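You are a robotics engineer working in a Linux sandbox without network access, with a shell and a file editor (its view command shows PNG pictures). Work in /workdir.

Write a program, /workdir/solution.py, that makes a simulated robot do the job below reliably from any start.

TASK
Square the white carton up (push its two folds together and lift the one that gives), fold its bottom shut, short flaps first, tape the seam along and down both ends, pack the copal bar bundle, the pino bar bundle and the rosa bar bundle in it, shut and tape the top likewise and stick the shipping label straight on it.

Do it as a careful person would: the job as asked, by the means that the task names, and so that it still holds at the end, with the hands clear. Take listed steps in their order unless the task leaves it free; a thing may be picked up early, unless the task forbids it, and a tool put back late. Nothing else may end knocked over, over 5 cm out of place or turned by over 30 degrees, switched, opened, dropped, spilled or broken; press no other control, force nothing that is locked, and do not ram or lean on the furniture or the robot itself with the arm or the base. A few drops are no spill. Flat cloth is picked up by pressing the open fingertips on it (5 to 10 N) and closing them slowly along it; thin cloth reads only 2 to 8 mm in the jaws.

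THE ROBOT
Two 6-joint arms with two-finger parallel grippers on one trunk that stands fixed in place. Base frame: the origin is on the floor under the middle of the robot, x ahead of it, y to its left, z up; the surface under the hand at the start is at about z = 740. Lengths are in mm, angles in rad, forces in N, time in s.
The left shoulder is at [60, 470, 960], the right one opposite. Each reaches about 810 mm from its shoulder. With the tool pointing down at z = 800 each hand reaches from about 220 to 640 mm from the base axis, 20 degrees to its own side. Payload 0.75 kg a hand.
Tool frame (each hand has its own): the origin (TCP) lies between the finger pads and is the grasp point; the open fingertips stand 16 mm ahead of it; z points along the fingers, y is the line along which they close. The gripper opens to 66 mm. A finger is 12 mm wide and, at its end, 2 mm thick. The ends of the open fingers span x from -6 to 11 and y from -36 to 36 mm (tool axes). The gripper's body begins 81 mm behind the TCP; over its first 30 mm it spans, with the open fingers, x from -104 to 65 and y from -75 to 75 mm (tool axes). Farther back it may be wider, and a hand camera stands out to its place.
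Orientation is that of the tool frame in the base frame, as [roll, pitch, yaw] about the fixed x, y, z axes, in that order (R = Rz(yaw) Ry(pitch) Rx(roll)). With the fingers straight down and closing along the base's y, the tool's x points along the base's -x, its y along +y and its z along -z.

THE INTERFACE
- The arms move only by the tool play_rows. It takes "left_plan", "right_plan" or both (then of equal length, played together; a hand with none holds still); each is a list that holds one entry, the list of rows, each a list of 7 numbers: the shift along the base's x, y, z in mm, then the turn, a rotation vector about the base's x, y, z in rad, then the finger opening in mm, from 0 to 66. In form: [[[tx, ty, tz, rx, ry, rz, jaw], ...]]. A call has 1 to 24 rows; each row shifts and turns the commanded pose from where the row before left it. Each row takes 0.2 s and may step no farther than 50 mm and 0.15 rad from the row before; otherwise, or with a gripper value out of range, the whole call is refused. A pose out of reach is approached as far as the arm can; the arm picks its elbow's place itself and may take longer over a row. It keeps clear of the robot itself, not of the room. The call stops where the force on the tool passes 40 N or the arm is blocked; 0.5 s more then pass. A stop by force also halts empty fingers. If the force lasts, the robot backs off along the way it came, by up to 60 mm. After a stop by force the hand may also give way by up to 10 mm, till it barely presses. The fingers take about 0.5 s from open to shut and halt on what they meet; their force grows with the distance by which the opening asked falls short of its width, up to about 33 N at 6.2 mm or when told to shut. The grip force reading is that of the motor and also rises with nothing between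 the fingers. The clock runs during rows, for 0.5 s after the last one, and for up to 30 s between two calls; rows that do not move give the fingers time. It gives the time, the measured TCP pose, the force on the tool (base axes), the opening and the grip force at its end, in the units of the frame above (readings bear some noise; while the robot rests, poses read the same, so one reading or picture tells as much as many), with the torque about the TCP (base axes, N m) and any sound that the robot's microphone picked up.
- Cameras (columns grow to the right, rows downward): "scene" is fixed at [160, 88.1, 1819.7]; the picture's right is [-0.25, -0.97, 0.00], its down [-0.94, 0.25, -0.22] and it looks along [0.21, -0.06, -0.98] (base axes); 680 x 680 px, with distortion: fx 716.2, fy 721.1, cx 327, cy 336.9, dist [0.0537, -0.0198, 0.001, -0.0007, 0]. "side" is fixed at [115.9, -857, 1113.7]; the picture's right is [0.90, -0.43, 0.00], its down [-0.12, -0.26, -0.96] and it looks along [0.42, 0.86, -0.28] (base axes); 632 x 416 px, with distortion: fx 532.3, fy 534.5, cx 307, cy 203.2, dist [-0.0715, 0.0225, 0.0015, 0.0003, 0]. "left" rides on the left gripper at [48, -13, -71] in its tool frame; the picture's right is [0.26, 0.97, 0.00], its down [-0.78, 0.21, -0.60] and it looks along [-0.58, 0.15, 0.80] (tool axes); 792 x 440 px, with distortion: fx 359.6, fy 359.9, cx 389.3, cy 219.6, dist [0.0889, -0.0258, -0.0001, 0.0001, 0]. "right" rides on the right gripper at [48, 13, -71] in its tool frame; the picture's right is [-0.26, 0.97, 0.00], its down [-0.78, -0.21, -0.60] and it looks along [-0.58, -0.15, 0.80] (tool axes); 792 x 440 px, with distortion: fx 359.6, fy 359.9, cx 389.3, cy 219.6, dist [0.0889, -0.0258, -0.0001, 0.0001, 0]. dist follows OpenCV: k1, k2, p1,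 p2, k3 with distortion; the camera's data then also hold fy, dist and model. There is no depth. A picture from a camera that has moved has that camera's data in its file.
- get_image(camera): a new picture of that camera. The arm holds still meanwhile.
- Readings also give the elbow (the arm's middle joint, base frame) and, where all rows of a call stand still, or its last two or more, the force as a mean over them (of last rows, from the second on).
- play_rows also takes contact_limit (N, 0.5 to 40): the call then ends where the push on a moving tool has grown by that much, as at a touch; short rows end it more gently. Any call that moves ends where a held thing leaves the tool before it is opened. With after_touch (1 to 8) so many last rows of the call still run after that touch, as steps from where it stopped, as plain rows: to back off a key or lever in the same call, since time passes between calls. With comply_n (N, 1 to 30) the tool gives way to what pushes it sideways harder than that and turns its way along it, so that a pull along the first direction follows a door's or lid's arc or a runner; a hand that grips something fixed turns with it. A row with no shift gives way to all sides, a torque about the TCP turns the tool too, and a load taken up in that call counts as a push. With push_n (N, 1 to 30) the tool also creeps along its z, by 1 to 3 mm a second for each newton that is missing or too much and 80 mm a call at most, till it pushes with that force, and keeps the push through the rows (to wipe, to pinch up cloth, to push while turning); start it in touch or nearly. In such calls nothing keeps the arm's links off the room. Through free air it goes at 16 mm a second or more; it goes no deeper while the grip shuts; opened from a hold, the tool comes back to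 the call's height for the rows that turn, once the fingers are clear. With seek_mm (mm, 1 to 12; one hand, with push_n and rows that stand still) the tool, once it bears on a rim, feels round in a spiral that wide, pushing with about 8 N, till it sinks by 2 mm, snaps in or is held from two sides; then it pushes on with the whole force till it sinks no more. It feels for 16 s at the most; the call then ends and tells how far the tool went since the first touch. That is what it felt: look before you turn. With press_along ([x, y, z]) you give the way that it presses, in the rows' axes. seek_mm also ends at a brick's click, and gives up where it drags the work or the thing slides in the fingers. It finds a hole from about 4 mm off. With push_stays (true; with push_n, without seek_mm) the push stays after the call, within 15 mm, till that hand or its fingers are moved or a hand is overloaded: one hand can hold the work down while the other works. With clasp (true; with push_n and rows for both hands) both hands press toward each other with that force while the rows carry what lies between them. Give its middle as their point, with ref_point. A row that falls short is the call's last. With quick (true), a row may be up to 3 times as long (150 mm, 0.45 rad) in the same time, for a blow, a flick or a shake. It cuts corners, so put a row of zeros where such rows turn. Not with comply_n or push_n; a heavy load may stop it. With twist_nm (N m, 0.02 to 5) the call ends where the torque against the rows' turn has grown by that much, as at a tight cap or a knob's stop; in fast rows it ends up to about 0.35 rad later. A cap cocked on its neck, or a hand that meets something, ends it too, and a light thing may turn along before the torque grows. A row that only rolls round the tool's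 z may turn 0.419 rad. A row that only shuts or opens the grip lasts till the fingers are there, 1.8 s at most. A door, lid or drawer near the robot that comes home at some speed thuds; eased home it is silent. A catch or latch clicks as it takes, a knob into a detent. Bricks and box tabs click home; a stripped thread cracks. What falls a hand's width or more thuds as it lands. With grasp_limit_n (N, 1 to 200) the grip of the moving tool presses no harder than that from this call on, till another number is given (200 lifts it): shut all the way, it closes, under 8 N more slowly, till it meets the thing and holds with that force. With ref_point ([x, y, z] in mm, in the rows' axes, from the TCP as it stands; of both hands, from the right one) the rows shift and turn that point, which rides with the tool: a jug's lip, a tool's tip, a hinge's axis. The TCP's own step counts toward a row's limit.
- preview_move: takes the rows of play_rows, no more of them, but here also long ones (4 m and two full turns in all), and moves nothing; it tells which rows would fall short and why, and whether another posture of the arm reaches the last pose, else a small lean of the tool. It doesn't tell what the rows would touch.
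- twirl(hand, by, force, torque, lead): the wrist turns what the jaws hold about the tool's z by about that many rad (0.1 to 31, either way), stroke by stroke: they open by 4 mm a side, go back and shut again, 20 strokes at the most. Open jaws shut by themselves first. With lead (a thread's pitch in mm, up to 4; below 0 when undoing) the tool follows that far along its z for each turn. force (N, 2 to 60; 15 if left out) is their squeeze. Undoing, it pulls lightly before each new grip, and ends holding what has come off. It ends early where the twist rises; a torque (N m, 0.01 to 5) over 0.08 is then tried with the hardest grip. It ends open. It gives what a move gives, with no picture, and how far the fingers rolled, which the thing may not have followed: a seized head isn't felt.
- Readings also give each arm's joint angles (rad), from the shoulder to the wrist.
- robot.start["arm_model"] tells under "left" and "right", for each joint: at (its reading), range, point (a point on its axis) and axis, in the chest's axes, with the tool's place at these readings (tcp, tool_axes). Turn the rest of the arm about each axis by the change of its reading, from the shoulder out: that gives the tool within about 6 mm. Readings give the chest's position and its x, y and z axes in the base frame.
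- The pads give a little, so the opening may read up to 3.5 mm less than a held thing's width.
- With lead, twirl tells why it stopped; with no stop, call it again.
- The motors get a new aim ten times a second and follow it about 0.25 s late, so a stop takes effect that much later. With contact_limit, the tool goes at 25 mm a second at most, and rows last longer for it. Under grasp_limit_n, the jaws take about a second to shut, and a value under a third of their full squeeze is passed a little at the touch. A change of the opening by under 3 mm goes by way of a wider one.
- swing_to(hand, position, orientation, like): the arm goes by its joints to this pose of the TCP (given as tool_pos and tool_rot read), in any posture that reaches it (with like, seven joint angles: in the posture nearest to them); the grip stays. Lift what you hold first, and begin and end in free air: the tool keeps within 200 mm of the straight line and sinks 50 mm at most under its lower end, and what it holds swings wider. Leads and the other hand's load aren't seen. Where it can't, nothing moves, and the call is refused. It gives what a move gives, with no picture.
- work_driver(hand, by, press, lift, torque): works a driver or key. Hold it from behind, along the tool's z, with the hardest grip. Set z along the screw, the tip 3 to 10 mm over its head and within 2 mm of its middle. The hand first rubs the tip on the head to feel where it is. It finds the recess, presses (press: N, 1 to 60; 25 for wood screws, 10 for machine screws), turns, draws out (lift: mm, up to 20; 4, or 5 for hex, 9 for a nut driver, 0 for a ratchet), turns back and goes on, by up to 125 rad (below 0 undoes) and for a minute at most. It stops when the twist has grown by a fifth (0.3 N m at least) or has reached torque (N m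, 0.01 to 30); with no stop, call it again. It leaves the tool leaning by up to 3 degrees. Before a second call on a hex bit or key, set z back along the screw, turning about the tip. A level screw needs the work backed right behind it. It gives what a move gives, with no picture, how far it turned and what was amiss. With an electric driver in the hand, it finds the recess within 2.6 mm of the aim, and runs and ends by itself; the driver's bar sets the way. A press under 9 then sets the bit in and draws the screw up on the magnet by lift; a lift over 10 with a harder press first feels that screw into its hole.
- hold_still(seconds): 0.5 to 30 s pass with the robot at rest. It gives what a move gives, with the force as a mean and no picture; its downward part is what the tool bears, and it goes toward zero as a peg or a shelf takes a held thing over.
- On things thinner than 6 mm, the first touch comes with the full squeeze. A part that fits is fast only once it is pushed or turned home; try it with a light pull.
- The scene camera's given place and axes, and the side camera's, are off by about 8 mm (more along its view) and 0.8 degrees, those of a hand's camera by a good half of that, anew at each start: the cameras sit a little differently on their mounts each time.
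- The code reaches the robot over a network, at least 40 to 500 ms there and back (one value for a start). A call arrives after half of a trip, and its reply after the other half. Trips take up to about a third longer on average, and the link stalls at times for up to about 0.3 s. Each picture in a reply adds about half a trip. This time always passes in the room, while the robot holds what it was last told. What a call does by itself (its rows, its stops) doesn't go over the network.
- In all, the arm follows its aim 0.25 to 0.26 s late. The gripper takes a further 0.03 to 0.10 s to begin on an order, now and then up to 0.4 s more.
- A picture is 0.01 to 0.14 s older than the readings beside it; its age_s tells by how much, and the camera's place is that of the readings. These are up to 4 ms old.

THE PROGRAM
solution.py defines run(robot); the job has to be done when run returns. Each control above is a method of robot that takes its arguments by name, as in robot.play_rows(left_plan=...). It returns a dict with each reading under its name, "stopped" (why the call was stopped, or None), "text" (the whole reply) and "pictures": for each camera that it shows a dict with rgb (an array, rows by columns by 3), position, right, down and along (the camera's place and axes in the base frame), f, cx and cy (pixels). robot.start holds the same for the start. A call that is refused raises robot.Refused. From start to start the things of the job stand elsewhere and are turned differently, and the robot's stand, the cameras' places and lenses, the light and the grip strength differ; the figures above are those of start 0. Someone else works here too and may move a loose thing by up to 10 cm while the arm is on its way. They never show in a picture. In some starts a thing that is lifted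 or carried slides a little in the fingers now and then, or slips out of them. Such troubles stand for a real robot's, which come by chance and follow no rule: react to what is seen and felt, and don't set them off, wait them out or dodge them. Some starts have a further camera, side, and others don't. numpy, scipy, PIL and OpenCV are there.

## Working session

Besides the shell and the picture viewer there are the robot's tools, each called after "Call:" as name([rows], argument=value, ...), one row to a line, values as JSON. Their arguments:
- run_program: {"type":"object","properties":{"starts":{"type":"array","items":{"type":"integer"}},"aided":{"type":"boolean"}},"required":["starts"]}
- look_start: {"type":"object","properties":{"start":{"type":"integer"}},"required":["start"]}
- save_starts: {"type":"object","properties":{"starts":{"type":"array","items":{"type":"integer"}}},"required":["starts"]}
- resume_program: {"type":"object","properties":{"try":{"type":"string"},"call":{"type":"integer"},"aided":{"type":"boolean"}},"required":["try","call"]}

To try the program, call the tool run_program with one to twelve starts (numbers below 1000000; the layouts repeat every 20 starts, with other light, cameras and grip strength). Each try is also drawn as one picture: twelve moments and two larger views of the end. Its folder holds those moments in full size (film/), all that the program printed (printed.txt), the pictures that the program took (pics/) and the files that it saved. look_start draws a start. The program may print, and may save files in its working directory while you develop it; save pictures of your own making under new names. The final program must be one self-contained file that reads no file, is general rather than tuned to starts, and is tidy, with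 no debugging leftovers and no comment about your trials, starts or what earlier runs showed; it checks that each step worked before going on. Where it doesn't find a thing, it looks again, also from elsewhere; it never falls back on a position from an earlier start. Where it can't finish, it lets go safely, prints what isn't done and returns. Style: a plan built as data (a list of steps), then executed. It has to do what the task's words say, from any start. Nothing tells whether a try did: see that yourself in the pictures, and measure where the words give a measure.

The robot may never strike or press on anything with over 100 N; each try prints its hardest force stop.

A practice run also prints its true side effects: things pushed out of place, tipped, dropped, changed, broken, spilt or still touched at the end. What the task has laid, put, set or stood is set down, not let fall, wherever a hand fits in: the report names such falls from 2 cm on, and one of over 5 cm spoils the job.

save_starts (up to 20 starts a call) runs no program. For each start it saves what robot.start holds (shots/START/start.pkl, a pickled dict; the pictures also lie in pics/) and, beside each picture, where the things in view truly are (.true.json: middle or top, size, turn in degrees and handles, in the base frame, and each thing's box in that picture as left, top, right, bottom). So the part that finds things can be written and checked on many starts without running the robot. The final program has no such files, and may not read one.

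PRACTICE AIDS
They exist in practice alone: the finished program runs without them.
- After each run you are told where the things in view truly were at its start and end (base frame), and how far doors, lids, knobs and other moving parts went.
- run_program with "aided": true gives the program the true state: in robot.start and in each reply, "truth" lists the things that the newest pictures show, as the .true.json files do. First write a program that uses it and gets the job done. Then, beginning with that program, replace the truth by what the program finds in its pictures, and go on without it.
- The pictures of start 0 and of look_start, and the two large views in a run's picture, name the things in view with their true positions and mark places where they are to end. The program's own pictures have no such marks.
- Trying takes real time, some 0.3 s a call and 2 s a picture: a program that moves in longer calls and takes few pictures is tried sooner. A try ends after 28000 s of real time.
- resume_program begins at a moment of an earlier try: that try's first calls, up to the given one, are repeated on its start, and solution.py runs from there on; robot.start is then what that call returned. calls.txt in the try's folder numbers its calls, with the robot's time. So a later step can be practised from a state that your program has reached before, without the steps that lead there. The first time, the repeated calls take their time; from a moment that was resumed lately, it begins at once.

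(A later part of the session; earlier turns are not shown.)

```bash
cd /workdir/dev; cat src/30_rig.py src/35_room.py src/40_things.py src/50_start.py
```

```text
# ---------------------------------------------------------------- the robot

NO_PUSH = np.zeros(3)


class Way:
    """A waypoint of one hand: the TCP at p, or the fingertips at tip, or a shift by.

    Turn and jaw stay as they are if left out; the push ends unless it is given again.
    """

    def __init__(self, p=None, R=None, jaw=None, tip=None, by=None, push=NO_PUSH, rows=1):
        self.p, self.R, self.jaw, self.tip, self.by = p, R, jaw, tip, by
        self.push, self.rows = push, rows

    def after(self, p, R, jaw, push):
        R = R if self.R is None else self.R
        if self.p is not None:
            p = self.p
        if self.tip is not None:
            p = self.tip - TIP * R[:, 2]
        if self.by is not None:
            p = p + self.by
        return p, R, jaw if self.jaw is None else self.jaw, push if self.push is None else self.push


def stay(rows=1, jaw=None):
    return Way(jaw=jaw, push=None, rows=rows)


class Rig:
    """The robot, moved and read in true coordinates."""

    def __init__(self, robot):
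        self.robot = robot
        self.left, self.right = self.arms = Arm("left", 1), Arm("right", -1)
        self.fixed_cameras = [c for c in ("scene", "side") if c in robot.start["pictures"]]
        self.camera_errors = {}
        self.things = {}
        self.take(robot.start)
        self.rest_here()

    def take(self, reply):
        for arm in self.arms:
            R = Rotation.from_euler("xyz", reply[arm.name + "_tool_rot"]).as_matrix()
            arm.read = arm.ik(vec(reply[arm.name + "_tool_pos"]), R)
            arm.width = reply[arm.name + "_gripper_width"]
            arm.force = vec(reply[arm.name + "_wrist_force"])

    def rest_here(self):
        self.unsure = {arm.name for arm in self.arms}
        for arm in self.arms:
            arm.aim, arm.goal, arm.push = arm.fk(arm.read), arm.pose, NO_PUSH

    def call(self, control, **arguments):
        reply = getattr(self.robot, control)(**arguments)
        self.take(reply)
        return reply

    def look(self, camera):
        picture = self.robot.get_image(camera=camera)["pictures"][camera]
        view = View(camera, picture, getattr(self, camera, None))
        return view.correct(self.camera_errors.get(camera, np.zeros(6)))

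    def swing(self, arm, p, R):
        """Go to a pose by an absolute command, which also makes the aim known."""
        arm.aim = arm.aim_for(p, R, NO_PUSH)
        self.call("swing_to", hand=arm.name, position=arm.aim[0].tolist(),
                  orientation=Rotation.from_matrix(arm.aim[1]).as_euler("xyz").tolist(),
                  like=np.insert(arm.ik(*arm.aim), 2, 0).tolist())
        self.unsure.discard(arm.name)

    def play(self, paths, **options):
        """Follow {arm: [(p, R, jaw, push), ...]}, one entry a row."""
        for arm, path in paths.items():
            if min(arm.slack(*station[:2]) for station in path) < min(0, arm.slack(*arm.goal) - 1):
                raise Trouble(f"the {arm.name} hand cannot reach there")
        rows = []
        for stations in zip(*paths.values()):
            steps = []
            for arm, (p, R, jaw, push) in zip(paths, stations):
                old, arm.aim, arm.jaw = arm.aim, arm.aim_for(p, R, push), jaw
                steps.append(np.r_[arm.aim[0] - old[0], rotvec(arm.aim[1] @ old[1].T), jaw])
            steps = vec(steps)
            parts = int(max(norm(steps[:, :3]).max() / 49, norm(steps[:, 3:6]).max() / 0.148)) + 1
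            steps[:, :6] /= parts
            rows += [steps] * parts
        for first in range(0, len(rows), 24):
            plans = {arm.name + "_plan": [vec(rows[first:first + 24])[:, k].tolist()]
                     for k, arm in enumerate(paths)}
            reply = self.call("play_rows", **plans, **options)
            if reply["stopped"] or any("out of reach" in key for key in reply):
                self.rest_here()
                raise Trouble(f"a move was cut short ({reply['stopped'] or 'out of reach'})")

    def go(self, ways, speed=150, **options):
        """Move through {arm: [Way, ...]} in straight lines, the hands in step (speed in mm/s)."""
        paths = {arm: [(*arm.goal, arm.jaw, arm.push)] for arm in ways}
        for leg in itertools.zip_longest(*ways.values(), fillvalue=stay()):
            ends = [(path[-1], way.after(*path[-1])) for path, way in zip(paths.values(), leg)]
            span = max(max(norm(b[0] - a[0]), 220 * norm(rotvec(b[1] @ a[1].T))) for a, b in ends)
            count = max(int(np.ceil(span / (0.2 * speed))), *(way.rows for way in leg))
            for path, (a, b) in zip(paths.values(), ends):
                path += [(a[0] + t * (b[0] - a[0]), spin(t * rotvec(b[1] @ a[1].T)) @ a[1],
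                          b[2], a[3] + t * (b[3] - a[3])) for t in np.arange(1, count + 1) / count]
        self.play({arm: path[1:] for arm, path in paths.items()}, **options)

    def blocks(self, *but):
        """All that stands on the bench, but for the named things."""
        return [block for name, thing in self.things.items() if name not in but for block in thing.blocks()]

    def travel(self, ways):
        """Move to {arm: Way} through free air, by the plainest route that keeps clear."""
        routes = {arm: detours(arm, *way.after(*arm.goal, arm.jaw, NO_PUSH)[:3]) for arm, way in ways.items()}
        blocks = self.blocks()

        def timed(option):
            waiting, *picks = option
            moves = {arm: routes[arm][pick] for arm, pick in zip(routes, picks)}
            if waiting:
                moves[waiting] = [stay()] * len(moves[self.other(waiting)]) + moves[waiting]
            return moves

        def margin(option, enough):
            moves = timed(option)
            return passage({arm: [stay()] + moves.get(arm, []) for arm in self.arms}, blocks)

        orders = (None, *ways) if len(ways) > 1 else (None,)
        options = mixes(orders, *(range(len(route)) for route in routes.values()))
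        self.go(timed(choose("move the hands", margin, options)), speed=500)
        for arm in ways:
            if arm.name in self.unsure or norm(arm.pose[0] - arm.goal[0]) > 9:
                self.swing(arm, *arm.goal)

    def other(self, arm):
        return self.right if arm is self.left else self.left

    def settle(self, *arms):
        """Trim away what the free hands still miss their goals by."""
        self.go({arm: [stay()] for arm in arms})
        for arm in arms:
            miss = arm.ik(*arm.goal) - arm.offsets - arm.read
            off = np.abs(miss) > 0.0015
            arm.trim += miss * off
            arm.lead = np.where(off, np.sign(miss), arm.lead)
        self.go({arm: [stay(2)] for arm in arms})

    def feel_down(self, arms, depth=9):
        """Lower the hands bit by bit till they rest on something; give their tips' heights."""
        heights = {}
        for _ in range(int(depth / 1.5)):
            self.go({arm: [Way(by=-1.5 * Z)] for arm in arms if arm not in heights})
            for arm in arms:
                lag = arm.pose[0][2] - arm.goal[0][2]
                if arm.force[2] + 2 * lag > 12 and arm.force[2] > 4:
                    heights.setdefault(arm, arm.tip[2])
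            if len(heights) == len(arms):
                break
        return [heights.get(arm, arm.tip[2]) for arm in arms]


# ---------------------------------------------------------------- room to move

class Block:
    """A cuboid: its middle, its axes and its half sizes."""

    def __init__(self, p, R, half):
        self.p, self.R, self.half = vec(p), R, vec(half)

    def blocks(self):
        return [self]

    def moved(self, p, R):
        return Block(p + R @ self.p, R @ self.R, self.half)

    def distance(self, points):
        d = np.abs((points - self.p) @ self.R) - self.half
        return norm(np.maximum(d, 0)) + np.minimum(d.max(-1), 0)

    def points(self, step=1000):
        """A grid of points that fills the block; at the least, its corners."""
        lines = [np.linspace(-h, h, int(2 * h / step) + 2) for h in self.half]
        return self.p + np.stack(np.meshgrid(*lines), -1).reshape(-1, 3) @ self.R.T


BENCH = Block((500, 0, TABLE - 100), np.eye(3), (900, 1500, 100))
STAND = Block((-115, 0, 733), np.eye(3), (300, 700, 100))
FINGER_BALLS = vec((2, 0, 9, 6), (3, 4, -8, 8), (6, 8, -28, 11), (9, 11, -50, 14), (10, 14, -72, 17))
HAND_BALLS = vec(*((0, y, -96, 15) for y in (-60, -35, 35, 60)),
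                 *((x, y, -96, 15) for x in (-20, 20) for y in (-25, 0, 25)),
                 (48, 13, -83, 17), (48, -13, -83, 17), (-52, 0, -118, 22), (-84, 0, -108, 24),
                 (0, 0, -130, 32), (0, 0, -165, 28), (0, 0, -200, 32))
FOREARM_BALLS = 7


def poses(arm, route, count=0):
    """Positions, rotations and jaws along a list of ways, kept up for at least count entries."""
    states = [(*arm.goal, arm.jaw, NO_PUSH)]
    for way in route + [stay()] * (count - len(route)):
        states.append(way.after(*states[-1]))
    return [vec(column) for column in zip(*states[1:])][:3]


def balls(arm, p, R, jaw):
    """Spheres (x, y, z, radius) for the forearm, hand, fingers and cargo in each of the poses."""
    finger = FINGER_BALLS + np.outer(jaw, [0, 0.5, 0, 0])[:, None]
    rigid = [np.tile(part, (len(p), 1, 1)) for part in (HAND_BALLS, arm.cargo)]
    hand = np.concatenate([rigid[0], finger, finger * [1, -1, 1, 1], rigid[1]], 1)
    hand[..., :3] = p[:, None] + hand[..., :3] @ R.transpose(0, 2, 1)
    q = arm.ik(p, R)
    elbow = arm.shoulder + about_z(-arm.side * q[:, 0]) @ about_y(q[:, 1]) @ UPPER_ARM
    fore = np.linspace(elbow, p - HAND * R[..., 2], FOREARM_BALLS, endpoint=False, axis=1)
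    return np.concatenate([np.insert(fore, 3, 30, axis=2), hand], 1)


def margins(ways, blocks=(), touched=()):
    """Yield the margins, in mm, by which {arm: [Way, ...]} stay in reach and clear of things.

    Fingers and cargo, but no other part, may meet the bench and the blocks that are touched.
    """
    count, bodies = max(map(len, ways.values())), []
    for arm, route in ways.items():
        p, R, jaw = poses(arm, route, count)
        yield arm.slack(p, R)
        q = arm.ik(p, R)
        yield 60 * (1.6 - np.abs(np.diff(q, axis=0, prepend=q[:1])))
        bodies.append(balls(arm, p, R, jaw))
    for body in bodies:
        bare = body[:, :FOREARM_BALLS + len(HAND_BALLS)]
        for some, part in ((STAND, *blocks), body), ((BENCH, *touched), bare):
            for block in some:
                yield block.distance(part[..., :3]) - part[..., 3]
    for a, b in itertools.combinations(bodies, 2):
        yield norm(a[:, :, None, :3] - b[:, None, :, :3]) - a[:, :, None, 3] - b[:, None, :, 3] - 6


def room(ways, blocks=(), touched=(), enough=-np.inf):
    """The least of those margins; the search ends early once it is not enough."""
    least = np.inf
    for margin in margins(ways, blocks, touched):
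        least = min(least, margin.min())
        if least < enough:
            break
    return least


def passage(ways, blocks):
    """The least margin of a move, where a tight place at its very start or end is no fault."""
    steps = np.max([norm(np.diff(poses(arm, route, max(map(len, ways.values())))[0], axis=0))
                    for arm, route in ways.items()], 0)
    gone = np.r_[0, np.cumsum(steps + 5)]
    near_start, near_end = np.clip(1.5 - gone / 60, 0, 1), np.clip(1.5 - (gone[-1] - gone) / 60, 0, 1)
    least = np.inf
    for margin in margins(ways, blocks):
        m = margin.reshape(len(gone), -1).min(1)
        excuse = np.maximum(np.maximum(near_start, m == m[0]) * max(12 - m[0], 0),
                            np.maximum(near_end, m == m[-1]) * max(12 - m[-1], 0))
        least = min(least, (m + excuse).min())
    return least


def detours(arm, p, R, jaw):
    """Routes of a free hand to a pose, turning its joints evenly, the plainest first."""
    def lifted(p, R, up, back=0):
        p = p + Z * up + unit((parked(arm)[0] - p) * [1, 1, 0] + 1e-3) * back
        stretch = p - HAND * R[:, 2] - arm.shoulder
        q = arm.ik(p - unit(stretch) * max(norm(stretch) - REACH + 14, 0), R) - arm.offsets
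        return arm.fk(np.clip(q, JOINT_MIN + 0.045, JOINT_MAX - 0.045) + arm.offsets)

    def through(*vias):
        route, stops = [], (arm.goal, *vias, (p, R))
        for a, b in zip(stops, stops[1:]):
            qa, qb = arm.ik(*a), arm.ik(*b)
            count = int(norm((qb - qa) * [1.3, 1.3, 1, 0.8, 1, 0.8]) / 0.13) + 1
            for t in np.arange(1, count + 1) / count:
                here = arm.fk(qa + t * (qb - qa))
                sag = a[0][2] + t * (b[0][2] - a[0][2]) - here[0][2]
                route.append(Way(*(lifted(*here, sag) if sag > 2 else here), jaw))
        return route

    here = arm.goal
    return [through(), through(lifted(*here, 70), lifted(p, R, 50)),
            through(lifted(*here, 160), lifted(p, R, 130)),
            through(lifted(*here, 50), lifted(*here, 110, 130), lifted(p, R, 110, 130), lifted(p, R, 50)),
            through(lifted(*here, 90), lifted(*here, 150, 90), parked(arm), lifted(p, R, 150, 90), lifted(p, R, 70))]


def choose(what, margin, options, wanted=10):
    """The first of the options whose margin is as wanted, or else the one with the most."""
    best, most = None, -np.inf
    for option in options:
        found = margin(option, most)
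        if found > most:
            best, most = option, found
        if most >= wanted:
            break
    if most < 0:
        raise Trouble(f"there is no room to {what}")
    return best


def mixes(*choices):
    """All combinations of the choices, those of early entries first."""
    picks = sorted(itertools.product(*(range(len(c)) for c in choices)), key=sum)
    return [tuple(c[i] for c, i in zip(choices, pick)) for pick in picks]


# ---------------------------------------------------------------- the things

CARD = 3.6
LENGTH, WIDTH, FLAP = 210.0, 130.0, 65.0           # inner sizes
END, SIDE = LENGTH / 2 + CARD / 2, WIDTH / 2 + CARD / 2   # from the middle to the middle of a wall
LONG_CREASE, SHORT_CREASE = 48.0, 44.0             # from the middle to the flaps' creases
BOTTOM, TOP = 0, 1
LONG, SHORT = slice(0, 4, 2), slice(1, 4, 2)


class Carton:
    """The carton. Its x runs along it, y from bottom to top, z from the front wall to the back wall."""

    def __init__(self, p, R, opened=90.0, flaps=None):
        self.p, self.R = p, R      # p is the middle that it has when square
        self.opened = opened       # angle between the front wall and the end walls
        self.flaps = np.zeros((2, 4)) if flaps is None else vec(flaps)   # inward, by end and wall

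    def blocks(self):
        """The four walls, the four bottom flaps and the four top flaps."""
        reach = WIDTH * vec(cos(self.opened), 0, sin(self.opened))
        left, right = vec(-LENGTH, 0, -WIDTH) / 2, vec(LENGTH, 0, -WIDTH) / 2
        corners = left, right, right + reach, left + reach, left
        walls, flaps = [], ([], [])
        for i, (a, b) in enumerate(zip(corners, corners[1:])):
            half, along = norm(b - a) / 2, unit(b - a)
            inward, crease = vec(-along[2], 0, along[0]), (LONG_CREASE, SHORT_CREASE)[i % 2]
            middle = (a + b - inward * CARD) / 2
            walls.append(Block(middle, vec(along, Y, inward).T, (half, crease, CARD / 2)))
            for end, out in enumerate((-Y, Y)):
                c, s = cos(self.flaps[end, i]), sin(self.flaps[end, i])
                axes = vec(along, out * c + inward * s, inward * c - out * s)
                flaps[end].append(Block(middle + out * crease + axes[1] * FLAP / 2, axes.T,
                                        (half - 3, FLAP / 2, CARD / 2)))
        return [block.moved(self.p, self.R) for block in walls + flaps[BOTTOM] + flaps[TOP]]


# ---------------------------------------------------------------- steps

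DOWN = frame(-Z, -X)
WORK_MIDDLE = vec(560, -110, 780)
SURVEY = ((460, 160, 1080, 30), (260, 320, 1000, -10), (260, 140, 1100, -170),
          (340, 240, 1020, -100), (450, 300, 950, -120), (280, 480, 960, -40))


def gaze(arm, p, target, roll):
    """The tool rotation at p that shows the target in the hand's camera, beside the fingers."""
    R = frame(target - p, -Z) @ turn(Z, roll * arm.side)
    return R @ frame(vec(-0.35, 0.09 * arm.side, 0.93), X).T


def parked(arm):
    return vec(320, 500 * arm.side, 1060), DOWN


def calibrate(job):
    """Look at the bench from several postures and find the errors of joints and cameras."""
    rig, views = job.rig, []
    for arm in rig.arms:
        rig.swing(arm, vec(380, 200 * arm.side - 40, 1060), DOWN)
    for x, y, z, roll in SURVEY:
        places = {arm: vec(x, y * arm.side - 40, z) for arm in rig.arms}
        rig.travel({arm: Way(p, gaze(arm, p, WORK_MIDDLE, roll), 66) for arm, p in places.items()})
        rig.call("hold_still", seconds=0.5)
        views += [rig.look(arm.name) for arm in rig.arms]
    rig.travel({arm: Way(*parked(arm)) for arm in rig.arms})
    views += [rig.look(camera) for camera in rig.fixed_cameras]
    goals = [arm.ik(*arm.goal) - arm.offsets for arm in rig.arms]
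    rig.camera_errors, miss = fit_errors(views, rig.arms)
    for arm, q in zip(rig.arms, goals):
        arm.goal = arm.fk(q + arm.offsets)
    if miss > 0.002:
        raise Trouble("the pictures do not agree")
```

```bash
cd /workdir/dev; cat aid.py; cat harness.py; cat mk.py
```

```text
def true_flat(g):
    c=g.robot.truth['white carton']; u=heading(c['yaw']); return vec(*c['centre'][:2],TABLE),u,np.cross(Z,u)
def true_box(g):
    """centre, long axis, tube axis (to the top) from the freshest truth"""
    T=g.robot.truth; n=max(t['n'] for k,t in T.items() if 'wall' in k or 'flap' in k); F={k:t for k,t in T.items() if t['n']==n}; M={}
    for s,(a,b) in dict(left=(-106.8,0),right=(106.8,0),front=(0,-66.8),back=(0,66.8)).items():
        k=s+' wall' if s!='front' else 'white carton'
        if k in F: M[(a,0,b)]=F[k]['centre']
        for e,sg in(('top',1),('bottom',-1)):
            if f'{s} {e} flap' in F: M[(a,sg*(44 if a else 48),b)]=F[f'{s} {e} flap']['pivot']
    if max((T[k] for k in('left wall','right wall') if k in T),key=lambda t:t['n'])['now']<60: return true_flat(g)
    m,p=vec(list(M)),vec(list(M.values())); Q=Rotation.align_vectors(p-p.mean(0),m-m.mean(0))[0].as_matrix()
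    return p.mean(0)-Q@m.mean(0),Q[:,0],Q[:,1]
def true_stand(g):
    c,u,k=true_box(g); u=unit(u*[1,1,0]); u=u*np.sign(u@vec(1,-1,0)); return vec(c[0],c[1],TABLE),u,np.cross(Z,u)
def leaning(toward,tilt,x):
    return frame(toward*sin(tilt)-Z*cos(tilt),x)
def x_roll(g,c1,y1):
    R=g.right; o,u,v=true_flat(g); y0=yaw_of(u); phi=35
    def at(t,back=0,lift=0,**k):
        a=90*t; u=heading(y0+(y1-180-y0)*t); B=turn(u,-a)@frame(Z,u); c=o+(c1-o)*t+Z*(68.6*cos(a)+113*sin(a)+lift)
        Q=B@frame(vec(0,sin(phi),-cos(phi)),-Y); return Way(tip=c+B@vec(106.8,-86,-4)-back*Q[:,2],R=Q,**k)
    w=at(0,75,jaw=36)
    g.travel({g.left:Way(*parked(g.left)),R:Way(tip=w.tip+Z*70,R=w.R,jaw=36)})
    g.go({R:[w,at(0),stay(),stay(3,jaw=0)]},speed=90)
    g.go({R:[at(t,lift=1+4*t) for t in np.arange(1,11)/10]+[stay()]},speed=150); g.carton(R)
    g.go({R:[stay(3,jaw=30),at(1,60,15),Way(by=Z*50)]}); g.carton()
def x_short(g,H):
    L,R=g.arms; o,u,n=true_stand(g)
    Q={L:leaning(u,25,Z),R:leaning(-u,5,-n)}; D={L:-u,R:u}
    def F(a,th,r,f=0,up=0):
        d=D[a]; m=d*cos(th)+Z*sin(th)
        return Way(tip=o+d*106.8+Z*(H-4+up)+d*up*.4*(a is L)+r*(Z*cos(th)-d*sin(th))+(2*m+Q[a][:,0]*6*np.clip((th-60)/20,-1,1) if a is L else 4*m),R=Q[a],jaw=0,push=-m*f)
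    g.travel({a:F(a,-18,50,0,70) for a in g.arms})
    g.go({a:[F(a,-18,50)] for a in g.arms})
    g.go({a:[F(a,t,48,min(4,t/10)) for t in(0,20,40,60,75,90)] for a in g.arms},speed=70); g.carton(L,R)
    g.go({a:[F(a,t,42,5) for t in(105,120,138)]+[stay()] for a in g.arms},speed=70); g.carton(L,R)
    g.go({a:[F(a,t,42,5) for t in(155,)]+[stay()] for a in g.arms},speed=40); g.carton(L,R)
    g.call('hold_still',seconds=10); g.look('side')
    g.go({a:[F(a,115,45,2),F(a,90,45),F(a,90,45,0,110)] for a in g.arms}); g.carton()
def x_long(g,H,s=-20,t0=-18):
    L,R=g.arms; o,u,n=true_stand(g); h=heading(yaw_of(u)-35)
    def FL(th,roll,f=0,up=0):
        Q=turn(h,-roll)@leaning(h,35,-Z); m=n*cos(th)+Z*sin(th)
        return Way(tip=o+u*s+n*66.8+Z*(H+up)+44*(Z*cos(th)-n*sin(th))+6*m-Q[:,1]*28,R=Q,jaw=54,push=-m*f)
    def FR(th,f=0,up=0):
        m=-n*cos(th)+Z*sin(th)
        return Way(tip=o+u*s-n*66.8+Z*(H+up)+44*(Z*cos(th)+n*sin(th))+6*m,R=leaning(turn(Z,30)@n,35,Z),jaw=0,push=-m*f)
    out=lambda w,d:Way(tip=w.tip+d*(t0<-30),R=w.R,jaw=w.jaw)
    g.travel({L:out(FL(t0,22,0,85),n*30),R:out(FR(t0,0,85),-n*30)})
    g.go({L:[out(FL(t0,22),n*30),FL(t0,22),FL(t0/2,22)],R:[out(FR(t0),-n*30),FR(t0),FR(t0/2)]})
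    for ts in((0,20,40),(60,75,90,90)):
        g.go({L:[FL(t,22,min(7,t/6)) for t in ts],R:[FR(t,min(7,t/6)) for t in ts]},speed=60); g.carton(L,R)
    g.go({L:[FL(90,5,7),FL(90,0,16),stay()]},speed=80); g.carton(L,R)
    g.go({R:[Way(by=Z*20-n*20),Way(by=Z*70-n*70)]}); g.carton(L)
def x_place(g,H,o2,y2):
    R=g.right; o,u,v=true_stand(g)
    grip=lambda o,u,h:dict(tip=o-np.cross(Z,u)*66.8+Z*(H+h),R=frame(-Z,-u))
    g.travel({R:Way(**grip(o,u,125),jaw=40)})
    g.go({R:[Way(**grip(o,u,-10)),stay(4,jaw=0)]},speed=120); g.carton(R); u2=heading(y2)
    g.go({R:[Way(by=Z*8),Way(**grip(o2,u2,-2)),Way(**grip(o2,u2,-10),rows=3),stay(3,jaw=30)]},speed=100); g.carton(R)
    g.go({R:[Way(by=Z*110)]})
ROLLER=vec(235,-34.5,0)
GRIP_P,GRIP_R=vec(27,0,-16),leaning(X,53,Z)
def gun_way(P,T,lean,**k):
    G=frame(np.cross(Z,T),-Z*cos(lean)-T*sin(lean)); return Way(P+G@(GRIP_P-ROLLER),G@GRIP_R,**k)
def gun_say(g,tag=''):
    R=g.right; t=g.robot.truth.get('red tape gun'); p,Q=R.pose; G=Q@GRIP_R.T; o=p-G@GRIP_P
    log(tag,'gun',[I((vec(x)-o)@G) for x in(t['handles'][0],t['centre'])] if t['n']==g.robot.n else 'unseen','w',R.width)
def x_gun(g,job):
    R=g.right; g.travel({R:Way(vec(380,-470,1000),DOWN,50)}); g.look('right'); t=g.robot.truth['red tape gun']; G=frame(Z,heading(t['yaw'])); p=vec(t["handles"][0])+G@vec(40,0,-6)
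    Q=max((frame(-Z,heading(t['yaw']+d)) for d in(0,-3,3,-6,6,-9,9)),key=lambda Q:min(2,R.slack(p,Q),R.slack(p+Z*200+Q[:,0]*90,Q))); gx=Q[:,0]
    job.gun=p,Q
    g.travel({R:Way(p+Z*110,Q)}); g.go({R:[Way(p+Z*15),Way(p,rows=3),stay()]}); g.thing('red tape gun')
    g.go({R:[stay(6,jaw=0)]},grasp_limit_n=13); R.carried=3.5,GRIP_R.T@(vec(105,15,0)-GRIP_P)
    g.go({R:[Way(p+200*(Z*sin(a)+gx*(1-cos(a))*.7)) for a in(15,30,45,60)]+[Way(by=Z*30),stay(2)]},speed=100); gun_say(g)
    g.go({R:[stay(3),Way(p+Z*290)]},grasp_limit_n=200); gun_say(g)
def gun_fix(g):
    global GRIP_P,GRIP_R
    R=g.right; t=g.robot.truth['red tape gun']; assert t['n']==g.robot.n; p,Q=R.pose; h,c=[(vec(x)-p)@Q for x in(t['handles'][0],t['centre'])]
    d=c-h; psi=np.degrees(np.arctan2(d[2],d[0])); GRIP_R=leaning(X,psi,Z); GRIP_P=vec(94.3,16,0)-GRIP_R@c; log('grip',GRIP_P,round(psi))
def x_ungun(g,job):
    R=g.right; p,Q=job.gun; gx=Q[:,0]; p=p-gx*8
    g.travel({R:Way(p+Z*260+gx*80,Q)})
    g.go({R:[Way(p+205*(Z*sin(a)+gx*(1-cos(a)))+Z*a*.5) for a in(55,45,35,25,15,7,0)]+[stay()]},speed=80); g.thing('red tape gun'); g.carton(R); R.carried=0,Z
    g.go({R:[stay(4,jaw=50),Way(by=Z*120)]}); g.thing('red tape gun')
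def peek(g,a,p,target,rolls=range(-180,180,20)):
    Q=max((gaze(a,p,target,r) for r in rolls),key=lambda Q:min(40,a.slack(p,Q))-10*abs(a.ik(p,Q)[5])); g.travel({a:Way(p,Q,66)}); g.call('hold_still',seconds=.5); return g.look(a.name)
class Stroke:
    def __init__(s,g,o,T,H): s.g,s.o,s.T,s.H=g,o,T,H; s.last=vec(-150,30,5,0,0)
    def W(s,x,h,lean,ft=0,fz=0,**k): return gun_way(s.o+s.T*x+Z*(s.H+h),s.T,lean,push=s.T*ft+Z*fz,**k)
    def __call__(s,*ks,speed=40,say=True):
        ws=[]; g=s.g; R=g.right
        for k in ks:
            k=np.r_[k,0,0][:5]; d=k-s.last; m=int(max(norm(d[:2])/(.2*speed),abs(d[2])/5,norm(d[3:])/2))+1
            ws+=[s.W(*x) for x in np.linspace(s.last,k,m+1)[1:]]; s.last=k
        g.go({R:ws+[stay()]},speed=240); p,Q=R.pose; G=Q@GRIP_R.T; P=p+G@(ROLLER-GRIP_P)-s.o; B=vec(s.T,np.cross(s.T,Z),Z)
        t=g.robot.truth['red tape gun']; h,c=vec(t['handles'][0]),vec(t['centre']); d=unit(c-h); e=unit(np.cross(G[:,2],d)); P2=h+d*225.9-e*73.3-s.o
        cut='snap' in str(g.reply.get('heard'))
        if say or cut: log(f'#{g.robot.n} {I(k)} roller{I(B@P-[0,0,s.H])} true{I(B@P2-[0,0,s.H])} w{R.width} F{I(B@R.force)} box{I(B@(true_stand(g)[0]-s.o))[:2]}')
        return cut
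def x_label_pick(g,tilt=25):
    L=g.left; t=g.robot.truth['shipping label']; c=vec(t['centre']); h=heading(t['yaw']+90); P=c-h*31
    Q=max((leaning(h,90-tilt,np.cross(Z,h)*s) for s in(1,-1)),key=lambda Q:-abs(L.ik(P,Q)[5]))
    g.travel({L:Way(tip=P-h*35+Z*80,R=Q,jaw=26)}); g.go({L:[Way(tip=P-h*30),Way(tip=P,rows=4),stay()]}); g.look('left')
    g.go({L:[stay(4,jaw=0)]}); g.say('shut',arms=[L]); g.thing('shipping label'); g.look('left')
    g.go({L:[Way(by=Z*15-h*5)]},speed=30); g.say('up',arms=[L]); g.thing('shipping label'); g.look('side')
    g.go({L:[Way(by=Z*40-h*30)]},speed=40); g.say('up',arms=[L]); g.thing('shipping label'); g.look('side'); g.look('left'); return h,Q
_choose=choose; _room=room; WHY=None
def room(ways,blocks=(),touched=(),enough=-np.inf):
    if WHY is not None:
        names=[a.name[0]+k for a in ways for k in('.reach','.jump')]+[f'{a.name[0]}.{k}' for a in ways for k in['stand']+[f'b{I(b.p)}' for b in blocks]+['bench']+[f'b{I(b.p)}' for b in touched]]+['arms']
        for k,m in zip(names,margins(ways,blocks,touched)):
            i=np.unravel_index(m.argmin(),m.shape); x=''
            if 'reach' in k:
                a=[a for a in ways if a.name[0]==k[0]][0]; st=(*a.goal,a.jaw,NO_PUSH)
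                for w in ways[a][:i[0]+1]: st=w.after(*st)
                q=a.ik(*st[:2])-a.offsets; j=np.minimum(q-JOINT_MIN,JOINT_MAX-q); x=f'q{j.argmin()+1}={q[j.argmin()]:.1f}' if abs(300*j.min()-m.min())<.01 else ''
            WHY.append((m.min(),f'{k}{[int(j) for j in i]}{x}'))
    return _room(ways,blocks,touched,enough)
def choose(what,margin,options,wanted=10):
    global WHY
    if what=='move the hands':
        o=_choose(what,lambda o,e:margin(o,e-1000)+1000,options,wanted+1000); m=margin(o,0)
        if m<8: log('   travel',[getattr(x,'name',x) for x in o],round(m),traceback.extract_stack()[-3].line[:60])
        if m<-3 and not os.getcwd().startswith('/tmp/dry'): raise Trouble('there is no room to '+what)
        return o
    t=time.time(); o=_choose(what,lambda o,e:margin(o,e-1000)+1000,options,wanted+1000); WHY=[]; m=margin(o,-np.inf); why=min(WHY)[1]; WHY=None
    log('  ',what,[getattr(x,'name',None) or np.round(x).astype(int).tolist() for x in o],f'm{m:.0f}',why,f'{time.time()-t:.0f}s' if time.time()-t>1 else '')
    if m<-3 and not os.getcwd().startswith('/tmp/dry'): raise Trouble('there is no room to '+what)
    return o
def x_tape(g,job,H):
    L,R=g.arms; x_gun(g,job); o,u,n=true_stand(g); T=-u; do=Stroke(g,o,T,H)
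    g.travel({R:do.W(-150,30,5)}); g.go({R:[stay(2)],L:[Way(push=-Z*22)]}); gun_fix(g)
    do((-134,-42,-25),speed=100,say=False); do((-108,-42,-25,7),(-108,-10,-25,7,3),(-106,8,-25,6,3),(-103,16,-24,4,2),(-96,16,-22,3,0),(-92,11,-20,2,-6),speed=30)
    do((-50,11,-12,3,-6)); assert R.width<22.6
    P=o+n*54+T*20+Z*(H+5); Q=leaning(heading(yaw_of(u)-60),48,-Z)
    g.go({L:[Way(by=Z*25),Way(tip=P+Z*25,R=Q,jaw=0),Way(tip=P+Z*2),Way(tip=P,push=-Z*20,rows=2)]},speed=90)
    do((20,11,-12,2,-6),(90,11,30,2,-6),speed=50)
    do((112,10,45,2,-4),(122,6,50,1,-4),(125,0,52,0,-2),speed=25); do((113,-2,54,-7),speed=25); do((113,-34,54,-7,-2),speed=25)
    if not do((114,-40,35,-4),(116,-40,22,-4)): do((150,-40,20),(185,60,5),speed=80)
    do((160,-30,10),(170,50,5),speed=100,say=False); x_ungun(g,job)
def x_spread(g,H=98):
    L,R=g.arms; o,u,n=true_stand(g)
    def build(a,opt):
        t,w,r=opt; d=n*a.side; Q=leaning(turn(Z,w)@-d,t,-Z)@turn(Z,r)
        def F(th,f=0,up=0,gap=6):
            m=d*cos(th)-Z*sin(th); return Way(tip=o+d*66.8+Z*(H+up)+48*(Z*cos(th)+d*sin(th))-gap*m,R=Q,jaw=0,push=m*f)
        return [F(0,0,70,26),F(0,0,0,26),F(0,0,0,14),F(20,4,0,9)]+[F(t,7) for t in(40,55,70,85,98)]+[F(80,3),F(60,0,0,15),F(60,0,90,15)]
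    W={a:build(a,choose('spread',lambda o,e:room({a:build(a,o)},(),(),e),mixes((30,40,48),(0,25,-25,50,75),(180,90,-90) if a is R else(0,90,-90)))) for a in g.arms}; log('both',room(W))
    g.travel({a:W[a][0] for a in W}); g.go({a:W[a][1:9]+[stay(8)] for a in W},speed=80); g.carton(L,R); g.go({a:W[a][9:] for a in W}); g.carton()
def x_pack(g,name,side,to=None):
    L,R=g.arms; o,u,n=true_stand(g); t=g.robot.truth[name+' bar bundle']; c=vec(t['centre']); b=heading(t['yaw']+90)
    if to: o,u,n=vec(*to[:2],TABLE),heading(to[2]),heading(to[2]+90)
    others=g.blocks(name+' bar bundle')
    walls=[Block(o+u*s*106.8+Z*80,frame(Z,u),(2,66,80)) for s in(1,-1)]+[Block(o+n*s*66.8+Z*49,frame(Z,u),(106,2,49)) for s in(1,-1)]
    def build(opt):
        lean,off,sg=opt; Q=leaning(X,lean,-X); p=vec(off,0,1); A=frame(Z,b*sg); B=turn(u,13*side)@frame(Z,u); P=o+n*41*side+Z*(21+3*abs(side))
        return [Way(tip=c+A@p+Z*100,R=A@Q,jaw=50),Way(tip=c+A@p),Way(tip=c+A@p+Z*195,jaw=34)],[Way(tip=o+n*22*side+B@p+Z*205,R=B@Q,jaw=34),Way(tip=P+B@p+Z*25-n*side*2),Way(tip=P+B@p)]
    A,B=build(opt:=choose('pack',lambda o,e:min(room({L:build(o)[0]},others,(),e),room({L:build(o)[1]},(),walls,e)),mixes((10,20,28),(0,20,-20),(1,-1)),3))
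    for w in A[2:]+B: w.jaw=None
    g.travel({L:A[0]}); g.go({L:[A[1],stay(2),stay(4,jaw=0)]},speed=100); g.go({L:A[2:]}); g.carton(L,tag=L.width); g.call('hold_still',seconds=.5); g.look('left')
    if to: x_shift(g,R,vec(101,0,140),Y,to,lift=0); g.travel({R:Way(*parked(R))}); o,u,n=true_stand(g); B=build(opt)[1]; B[0].jaw=None
    L.cargo=np.c_[(c+np.outer(np.linspace(-75,75,6),b)-A[1].tip)@A[0].R+Z*TIP,[20]*6]; g.travel({L:B[0]}); L.cargo=L.cargo[:0]; g.go({L:B[1:]+[stay()]},speed=100); g.carton(L); g.look('left')
    g.go({L:[stay(4,jaw=38),Way(by=-L.goal[1][:,2]*25),B[0]]},speed=100); t=g.robot.truth[name+' bar bundle']; log(name,I((vec(t['centre'])-o)@frame(Z,u)),t['yaw']+90-yaw_of(u),t['tilt'])
def assume(*a): pass
def x_flip(g,ends):
    L,R=g.arms; c0,u0,n=true_stand(g); y0=yaw_of(u0); C=vec(list(itertools.product((-108,108),(-50,113),(-68.6,68.6))))
    leaf=Block(vec(637,-126,740),frame(Z,heading(4)),(96,210,20)),Block(vec(637,-126,740),frame(Z,heading(4)),(65,210,130)),Block(vec(637,-126,740),frame(Z,heading(4)),(30,210,265)),Block(vec(475,-481,740),frame(Z,heading(-12)),(153,62,58))
    def build(o):
        (x1,y1,w1),e,side=o; w1=y0+w1
        def at(t,back=0,lift=0,dip=0,**k):
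            u=heading(y0+(w1-y0)*t); B=turn(u,-90+180*side*t)@frame(Z,u); c=c0+(vec(x1,y1,0)-c0)*t; c[2]=TABLE-(C@B[2]).min()+lift
            Q0=frame(vec(-cos(e-dip),sin(e-dip),0),Y)
            return Way(tip=c+B@(vec(86+back,93,66.8*side)),R=B@Q0,**k)
        return [at(0,50,80,jaw=26),at(0,45),at(0,25),at(0,push=-u0*4)]+[at(t,lift=2+4*t,dip=np.clip(t-.8,0,1)*75) for t in np.arange(1,21)/20]+[at(1,dip=15),at(1,35,10,15,jaw=26),at(1,45,70,35)]
    W=build(choose('flip',lambda o,e:room({R:build(o)},leaf,(),e),mixes(ends,(26,32),(-1,1))))
    P=c0+Z*168; Q=leaning(heading(-70),35,-Z)
    g.travel({L:Way(tip=P+Z*30,R=Q,jaw=0),R:W[0]}); g.go({L:[Way(tip=P+Z*2),Way(tip=P-Z*2,push=-Z*20,rows=3)],R:W[1:2]})
    g.go({R:W[2:4]+[stay(),stay(3,jaw=0)]},speed=30); g.carton(L,R); g.look('right')
    g.go({L:[Way(by=Z*30),Way(by=Z*80+Y*160)]})
    for i,j in((4,25),): g.go({R:W[i:j]}); g.carton(R)
    return [stay(3,jaw=16),Way(by=Z*30+u0*8),Way(by=Z*70+u0*10,R=W[-1].R)]
def x_try(g,lo,ro,f,h,to=None):
    L,R=g.arms; o,u,n=true_stand(g)
    def at(a,gap,f=0,up=0,o=o,u=u):
        tilt,sg,jaw=lo if a is L else ro; d=u*a.side; Q=leaning(d,tilt,Z*sg)
        return Way(tip=o+Z*(h+up)-d*(108.6+gap)-Q[:,0]*(11 if sg>0 else -6),R=Q,jaw=jaw,push=d*f)
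    g.travel({a:at(a,35,0,85) for a in g.arms}); g.go({a:[at(a,10)] for a in g.arms}); g.go({a:[at(a,0,f),stay()] for a in g.arms},speed=15)
    g.go({a:[at(a,0,f,15),stay()] for a in g.arms},speed=25); c,uu,k=true_box(g); g.carton(L,R,tag=f'{lo}{ro} pitch{uu[2]*np.sign(uu@u)*57:.0f} d{(R.tip-L.tip)@u:.0f}')
    k=dict(o=vec(*to[:2],TABLE),u=heading(to[2])) if to else {}
    g.go({a:[at(a,0,f,0,**k),at(a,12,**k),at(a,45,0,100,**k)] for a in g.arms},speed=80)
def x_shift(g,a,pt,x,to,first=None,lift=6):
    o,u,n=true_stand(g)
    def build(opt):
        t,sg=opt
        def at(o,u,h=0,**k):
            B=frame(Z,u); Q=B@leaning(x,t,x*sg); return Way(tip=o+B@pt+Z*h,R=Q,**k)
        o2,u2=vec(*to[:2],TABLE),heading(to[2])
        return [at(o,u,60,jaw=36),at(o,u),at(o,u,lift),at(o2,u2,lift),at(o2,u2,rows=2),stay(3,jaw=30),Way(by=Z*50)]
    W=build(choose('shift',lambda o,e:room({a:build(o)},(),(),e),mixes((0,20,-20,35,-35),(1,-1))))
    g.travel({a:W[0]}); g.go({a:[W[1],stay(),stay(3,jaw=0)]},speed=80)
    if first: g.go(first,speed=80); g.carton()
    g.go({a:W[2:]},speed=100); g.carton()
def x_label_put(g,side,H=100):
    L,R=g.arms; o,u,n=true_stand(g); top=o+n*33*side+Z*H; sg=np.sign(L.goal[1][2,1])
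    Q=max((leaning(u,65,n*s) for s in(1,-1)),key=lambda Q:Q[2,1]*sg); arc=lambda a,h=0:Way(tip=top+u*(45-76*cos(a))+Z*(76*sin(a)+h),R=Q)
    def say(tag):
        t=g.robot.truth['shipping label']; log('#',g.robot.n,tag,I((vec(t['centre'])-top)@frame(Z,u)),round(wrap(t['yaw']+90-yaw_of(u),180)),t['tilt'],t['foot_top_z'],t['n']==g.robot.n)
    QR=leaning(-u,12,-Z); press=lambda s,h,f=0:Way(tip=top+u*s+Z*h,R=QR,jaw=30,push=-Z*f)
    g.go({L:[Way(by=Z*70)]}); g.travel({L:arc(36,55),R:press(110,70)}); g.go({L:[arc(36,8),stay(2)]}); say('over'); g.look('left')
    g.go({L:[arc(a) for a in(34,25,15,5)]+[stay()]},speed=30); say('laid'); g.look('right')
    g.go({R:[press(25,25),press(25,2),press(25,-1,10),stay(2)]},speed=80); say('pressed')
    g.go({L:[Way(by=Z*4,jaw=8),stay(2),Way(by=-u*30+Z*4),Way(by=-u*30+Z*30)]},speed=30); say('left'); g.look('left')
    g.go({L:[Way(by=Z*80+Y*100)]})
    g.go({R:[w for s in(0,-20,-38,38) for w in(Way(by=Z*12),press(s,10),press(s,-1,10),stay(2))]+[Way(by=Z*120)]},speed=80); say('done'); g.look('right'); g.look('scene')
def true_things(g):
    T=g.robot.truth; g.things={}
    for k,t in T.items():
        if k in('label feeder','red tape gun') or 'bundle' in k:
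            if t['foot_top_z'][0]<742 and not(k=='red tape gun' and g.right.carried[0]): g.things[k]=Block(t['centre'],frame(Z,heading(t['yaw'])),vec(t['size'])/2)
    c,u,k=true_box(g)
    if c[2]>760:
        f=lambda s,e:T.get(f'{s} {e} flap',{}).get('now',0)
        g.things['carton']=Carton(c,vec(u,k,np.cross(u,k)).T,90,[[f('front',e),f('left',e)]*2 for e in('bottom','top')])
# ================================================================ DEV HARNESS
import os, pickle, time, builtins, glob, traceback
np.set_printoptions(suppress=True,precision=1,linewidth=220)
T0=time.time()
def log(*a):
    if os.getcwd().startswith('/workdir/runs'):
        with open('out.txt','a') as f: builtins.print(*a,file=f)
    else: builtins.print(*a)
I=lambda v:np.round(v).astype(int)
AIDED=True
SHIFT=vec(10.5,-4,0)
class Spy:
    def __init__(s,robot): s.r=robot; s.start=robot.start; s.Refused=robot.Refused; s.n=0; s.truth={}; s.time=s.start.get('time',0); s.note(s.start)
    def note(s,r):
        s.time=r.get('time',s.time)
        for t in r.get('truth',[]): s.truth[t['name'].replace('white carton ','')]=dict(t,n=s.n,**{k:(vec(t[k])+SHIFT).tolist() for k in('centre','handles','pivot','top') if k in t})
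    def __getattr__(s,k):
        def f(**a):
            r=getattr(s.r,k)(**a); s.n+=1; s.note(r); return r
        return f
class DevRig(Rig):
    verbose=False
    def call(s,control,**a):
        r=Rig.call(s,control,**a); s.reply=r
        if r.get('heard'): log('   heard',r['heard'])
        ext={k:v for k,v in r.items() if not k.startswith(('heard','left_','right_','chest','text','time','truth','pictures','stopped in','stops so')) and v and 'joints allow' not in k}
        if ext or s.verbose: s.say(control[:5],ext or '')
        with open('log.pkl','ab') as f: pickle.dump(dict(n=s.robot.n,time=r['time'],control=control,args=a,truth=dict(s.robot.truth),arms={x.name:dict(vars(x),trim=x.trim.copy(),torque=r[x.name+'_ft_torque']) for x in s.arms}),f)
        return r
    def blocks(s,*but):
        if AIDED: true_things(s)
        return Rig.blocks(s,*but)
    def look(s,c):
        v=Rig.look(s,c)
        with open('views.pkl','ab') as f: pickle.dump(dict(n=s.robot.n,name=c,p=v.p,R=v.R,K=v.K,dist=v.dist,truth=dict(s.robot.truth),arms={x.name:dict(vars(x)) for x in s.arms}),f)
        return v
    def say(s,tag,*x,arms=None):
        log(f"#{s.robot.n} {s.robot.time:.0f}s {tag}",*[f"| {a.name[0]} {I(a.tip)} e{I(a.pose[0]-a.goal[0])} r{I(np.degrees(rotvec(a.pose[1]@a.goal[1].T)))} F{I(a.force)} w{a.width:.0f}" for a in arms or s.arms],*x)
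    def thing(s,n):
        t=s.robot.truth.get(n)
        if t: log('   ',n,{k:t[k] for k in ('centre','yaw','tilt','foot_top_z','handles') if k in t},'' if t['n']==s.robot.n else 'OLD')
    def carton(s,*arms,tag=''):
        T=s.robot.truth; n=s.robot.n; o=f'#{n} {tag}'
        for a in arms: o+=f" {a.name[0]}{I(a.tip)} e{I(a.pose[0]-a.goal[0])} F{I(a.force)}"
        if 'white carton' not in T: return log(o)
        f=lambda e:' '.join(str(int(T[k+' '+e+' flap']['now'])) if T.get(k+' '+e+' flap',{}).get('n')==n else '-' for k in('left','right','front','back'))
        c,u,k=true_box(s); w=max((T[k] for k in('left wall','right wall') if k in T),key=lambda t:t['n'])['now']
        log(o,f"box{I(c)} y{yaw_of(u):.0f} k{np.degrees(np.arcsin(np.clip(k[2],-1,1))):.0f} wall {w:.0f} bot({f('bottom')}) top({f('top')})"); return w
def freeze(o):
    if isinstance(o,Arm): return ('ARM',o.name)
    if isinstance(o,View): return None
    if type(o).__name__ in globals() and hasattr(o,'__dict__') and not isinstance(o,np.ndarray): return ('OBJ',type(o).__name__,{k:freeze(v) for k,v in vars(o).items() if k!='rig'})
    if type(o) is dict: return {k:freeze(v) for k,v in o.items()}
    if type(o) is list: return [freeze(v) for v in o]
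    return o
def thaw(o,rig):
    if type(o) is tuple and len(o)>1 and isinstance(o[0],str):
        if o[0]=='ARM': return getattr(rig,o[1])
        if o[0]=='OBJ':
            c=globals()[o[1]]; x=c.__new__(c); x.__dict__.update(thaw(o[2],rig)); return x
    if type(o) is dict: return {k:thaw(v,rig) for k,v in o.items()}
    if type(o) is list: return [thaw(v,rig) for v in o]
    return o
def mark(job,name):
    rig=job.rig; sp=rig.robot
    pickle.dump(dict(n=sp.n,truth=sp.truth,arms=[vars(a) for a in rig.arms],rig=dict(fixed_cameras=rig.fixed_cameras,camera_errors=rig.camera_errors),job=freeze(job)),open(f'mark_{name}.pkl','wb'))
    log(f'== {name} call {sp.n} t={sp.time:.0f} real={time.time()-T0:.0f}')
def dev_job(robot):
    sp=Spy(robot)
    if not RESUME: return Job(DevRig(sp))
    m=pickle.load(open(RESUME,'rb')); rig=DevRig.__new__(DevRig); rig.robot=sp; rig.left,rig.right=rig.arms=Arm('left',1),Arm('right',-1)
    for a,d in zip(rig.arms,m['arms']): a.__dict__.update(d)
    rig.unsure=set(); rig.things={}; rig.__dict__.update(m['rig']); sp.n=m['n']; sp.truth=m['truth']; job=Job(rig); job.__dict__.update(thaw(m['job'],rig).__dict__); return job
if 'Job' not in globals():
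    class Job:
        def __init__(s,rig): s.rig=rig
def run(robot):
    job=dev_job(robot)
    try: experiment(job,job.rig,job.rig.left,job.rig.right)
    except Exception as e: log('EXC',repr(e),[f'{f.name}:{f.line[:70]}' for f in traceback.extract_tb(e.__traceback__)[1:] if f.name not in('go','play')]); job.rig.say('FAIL'); job.rig.carton(); mark(job,'fail')
def readlog(run,name='log.pkl'):
    out=[]
    with open(glob.glob(f'/workdir/runs/{run}*/{name}')[0] if '_' not in run else f'/workdir/runs/{run}/{name}','rb') as f:
        while True:
            try: out.append(pickle.load(f))
            except EOFError: return out
#!/usr/bin/env python3
# mk.py exp.py [RUN mark]  -> builds solution.py (and dev/lib.py)
import sys,glob,pickle,py_compile,os,time
os.chdir('/workdir/dev'); a=sys.argv[1:]; R=None
src=''.join(open(f).read() for f in sorted(glob.glob('src/*.py')))
if len(a)>1:
    R=glob.glob(f'/workdir/runs/{a[1]}{"" if "_" in a[1] else "*"}/mark_{a[2]}.pkl')[0]; print('resume',R.split('/')[3],'call',pickle.load(open(R,'rb'))['n'])
lib=src+f'RESUME={R!r}\n'+open('harness.py').read()+open('aid.py').read()
open('lib.py','w').write(lib)
if a: open('../solution.py','w').write(lib+open(a[0]).read()); py_compile.compile('../solution.py',doraise=True)
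print(time.strftime('%d %H:%M'))
```

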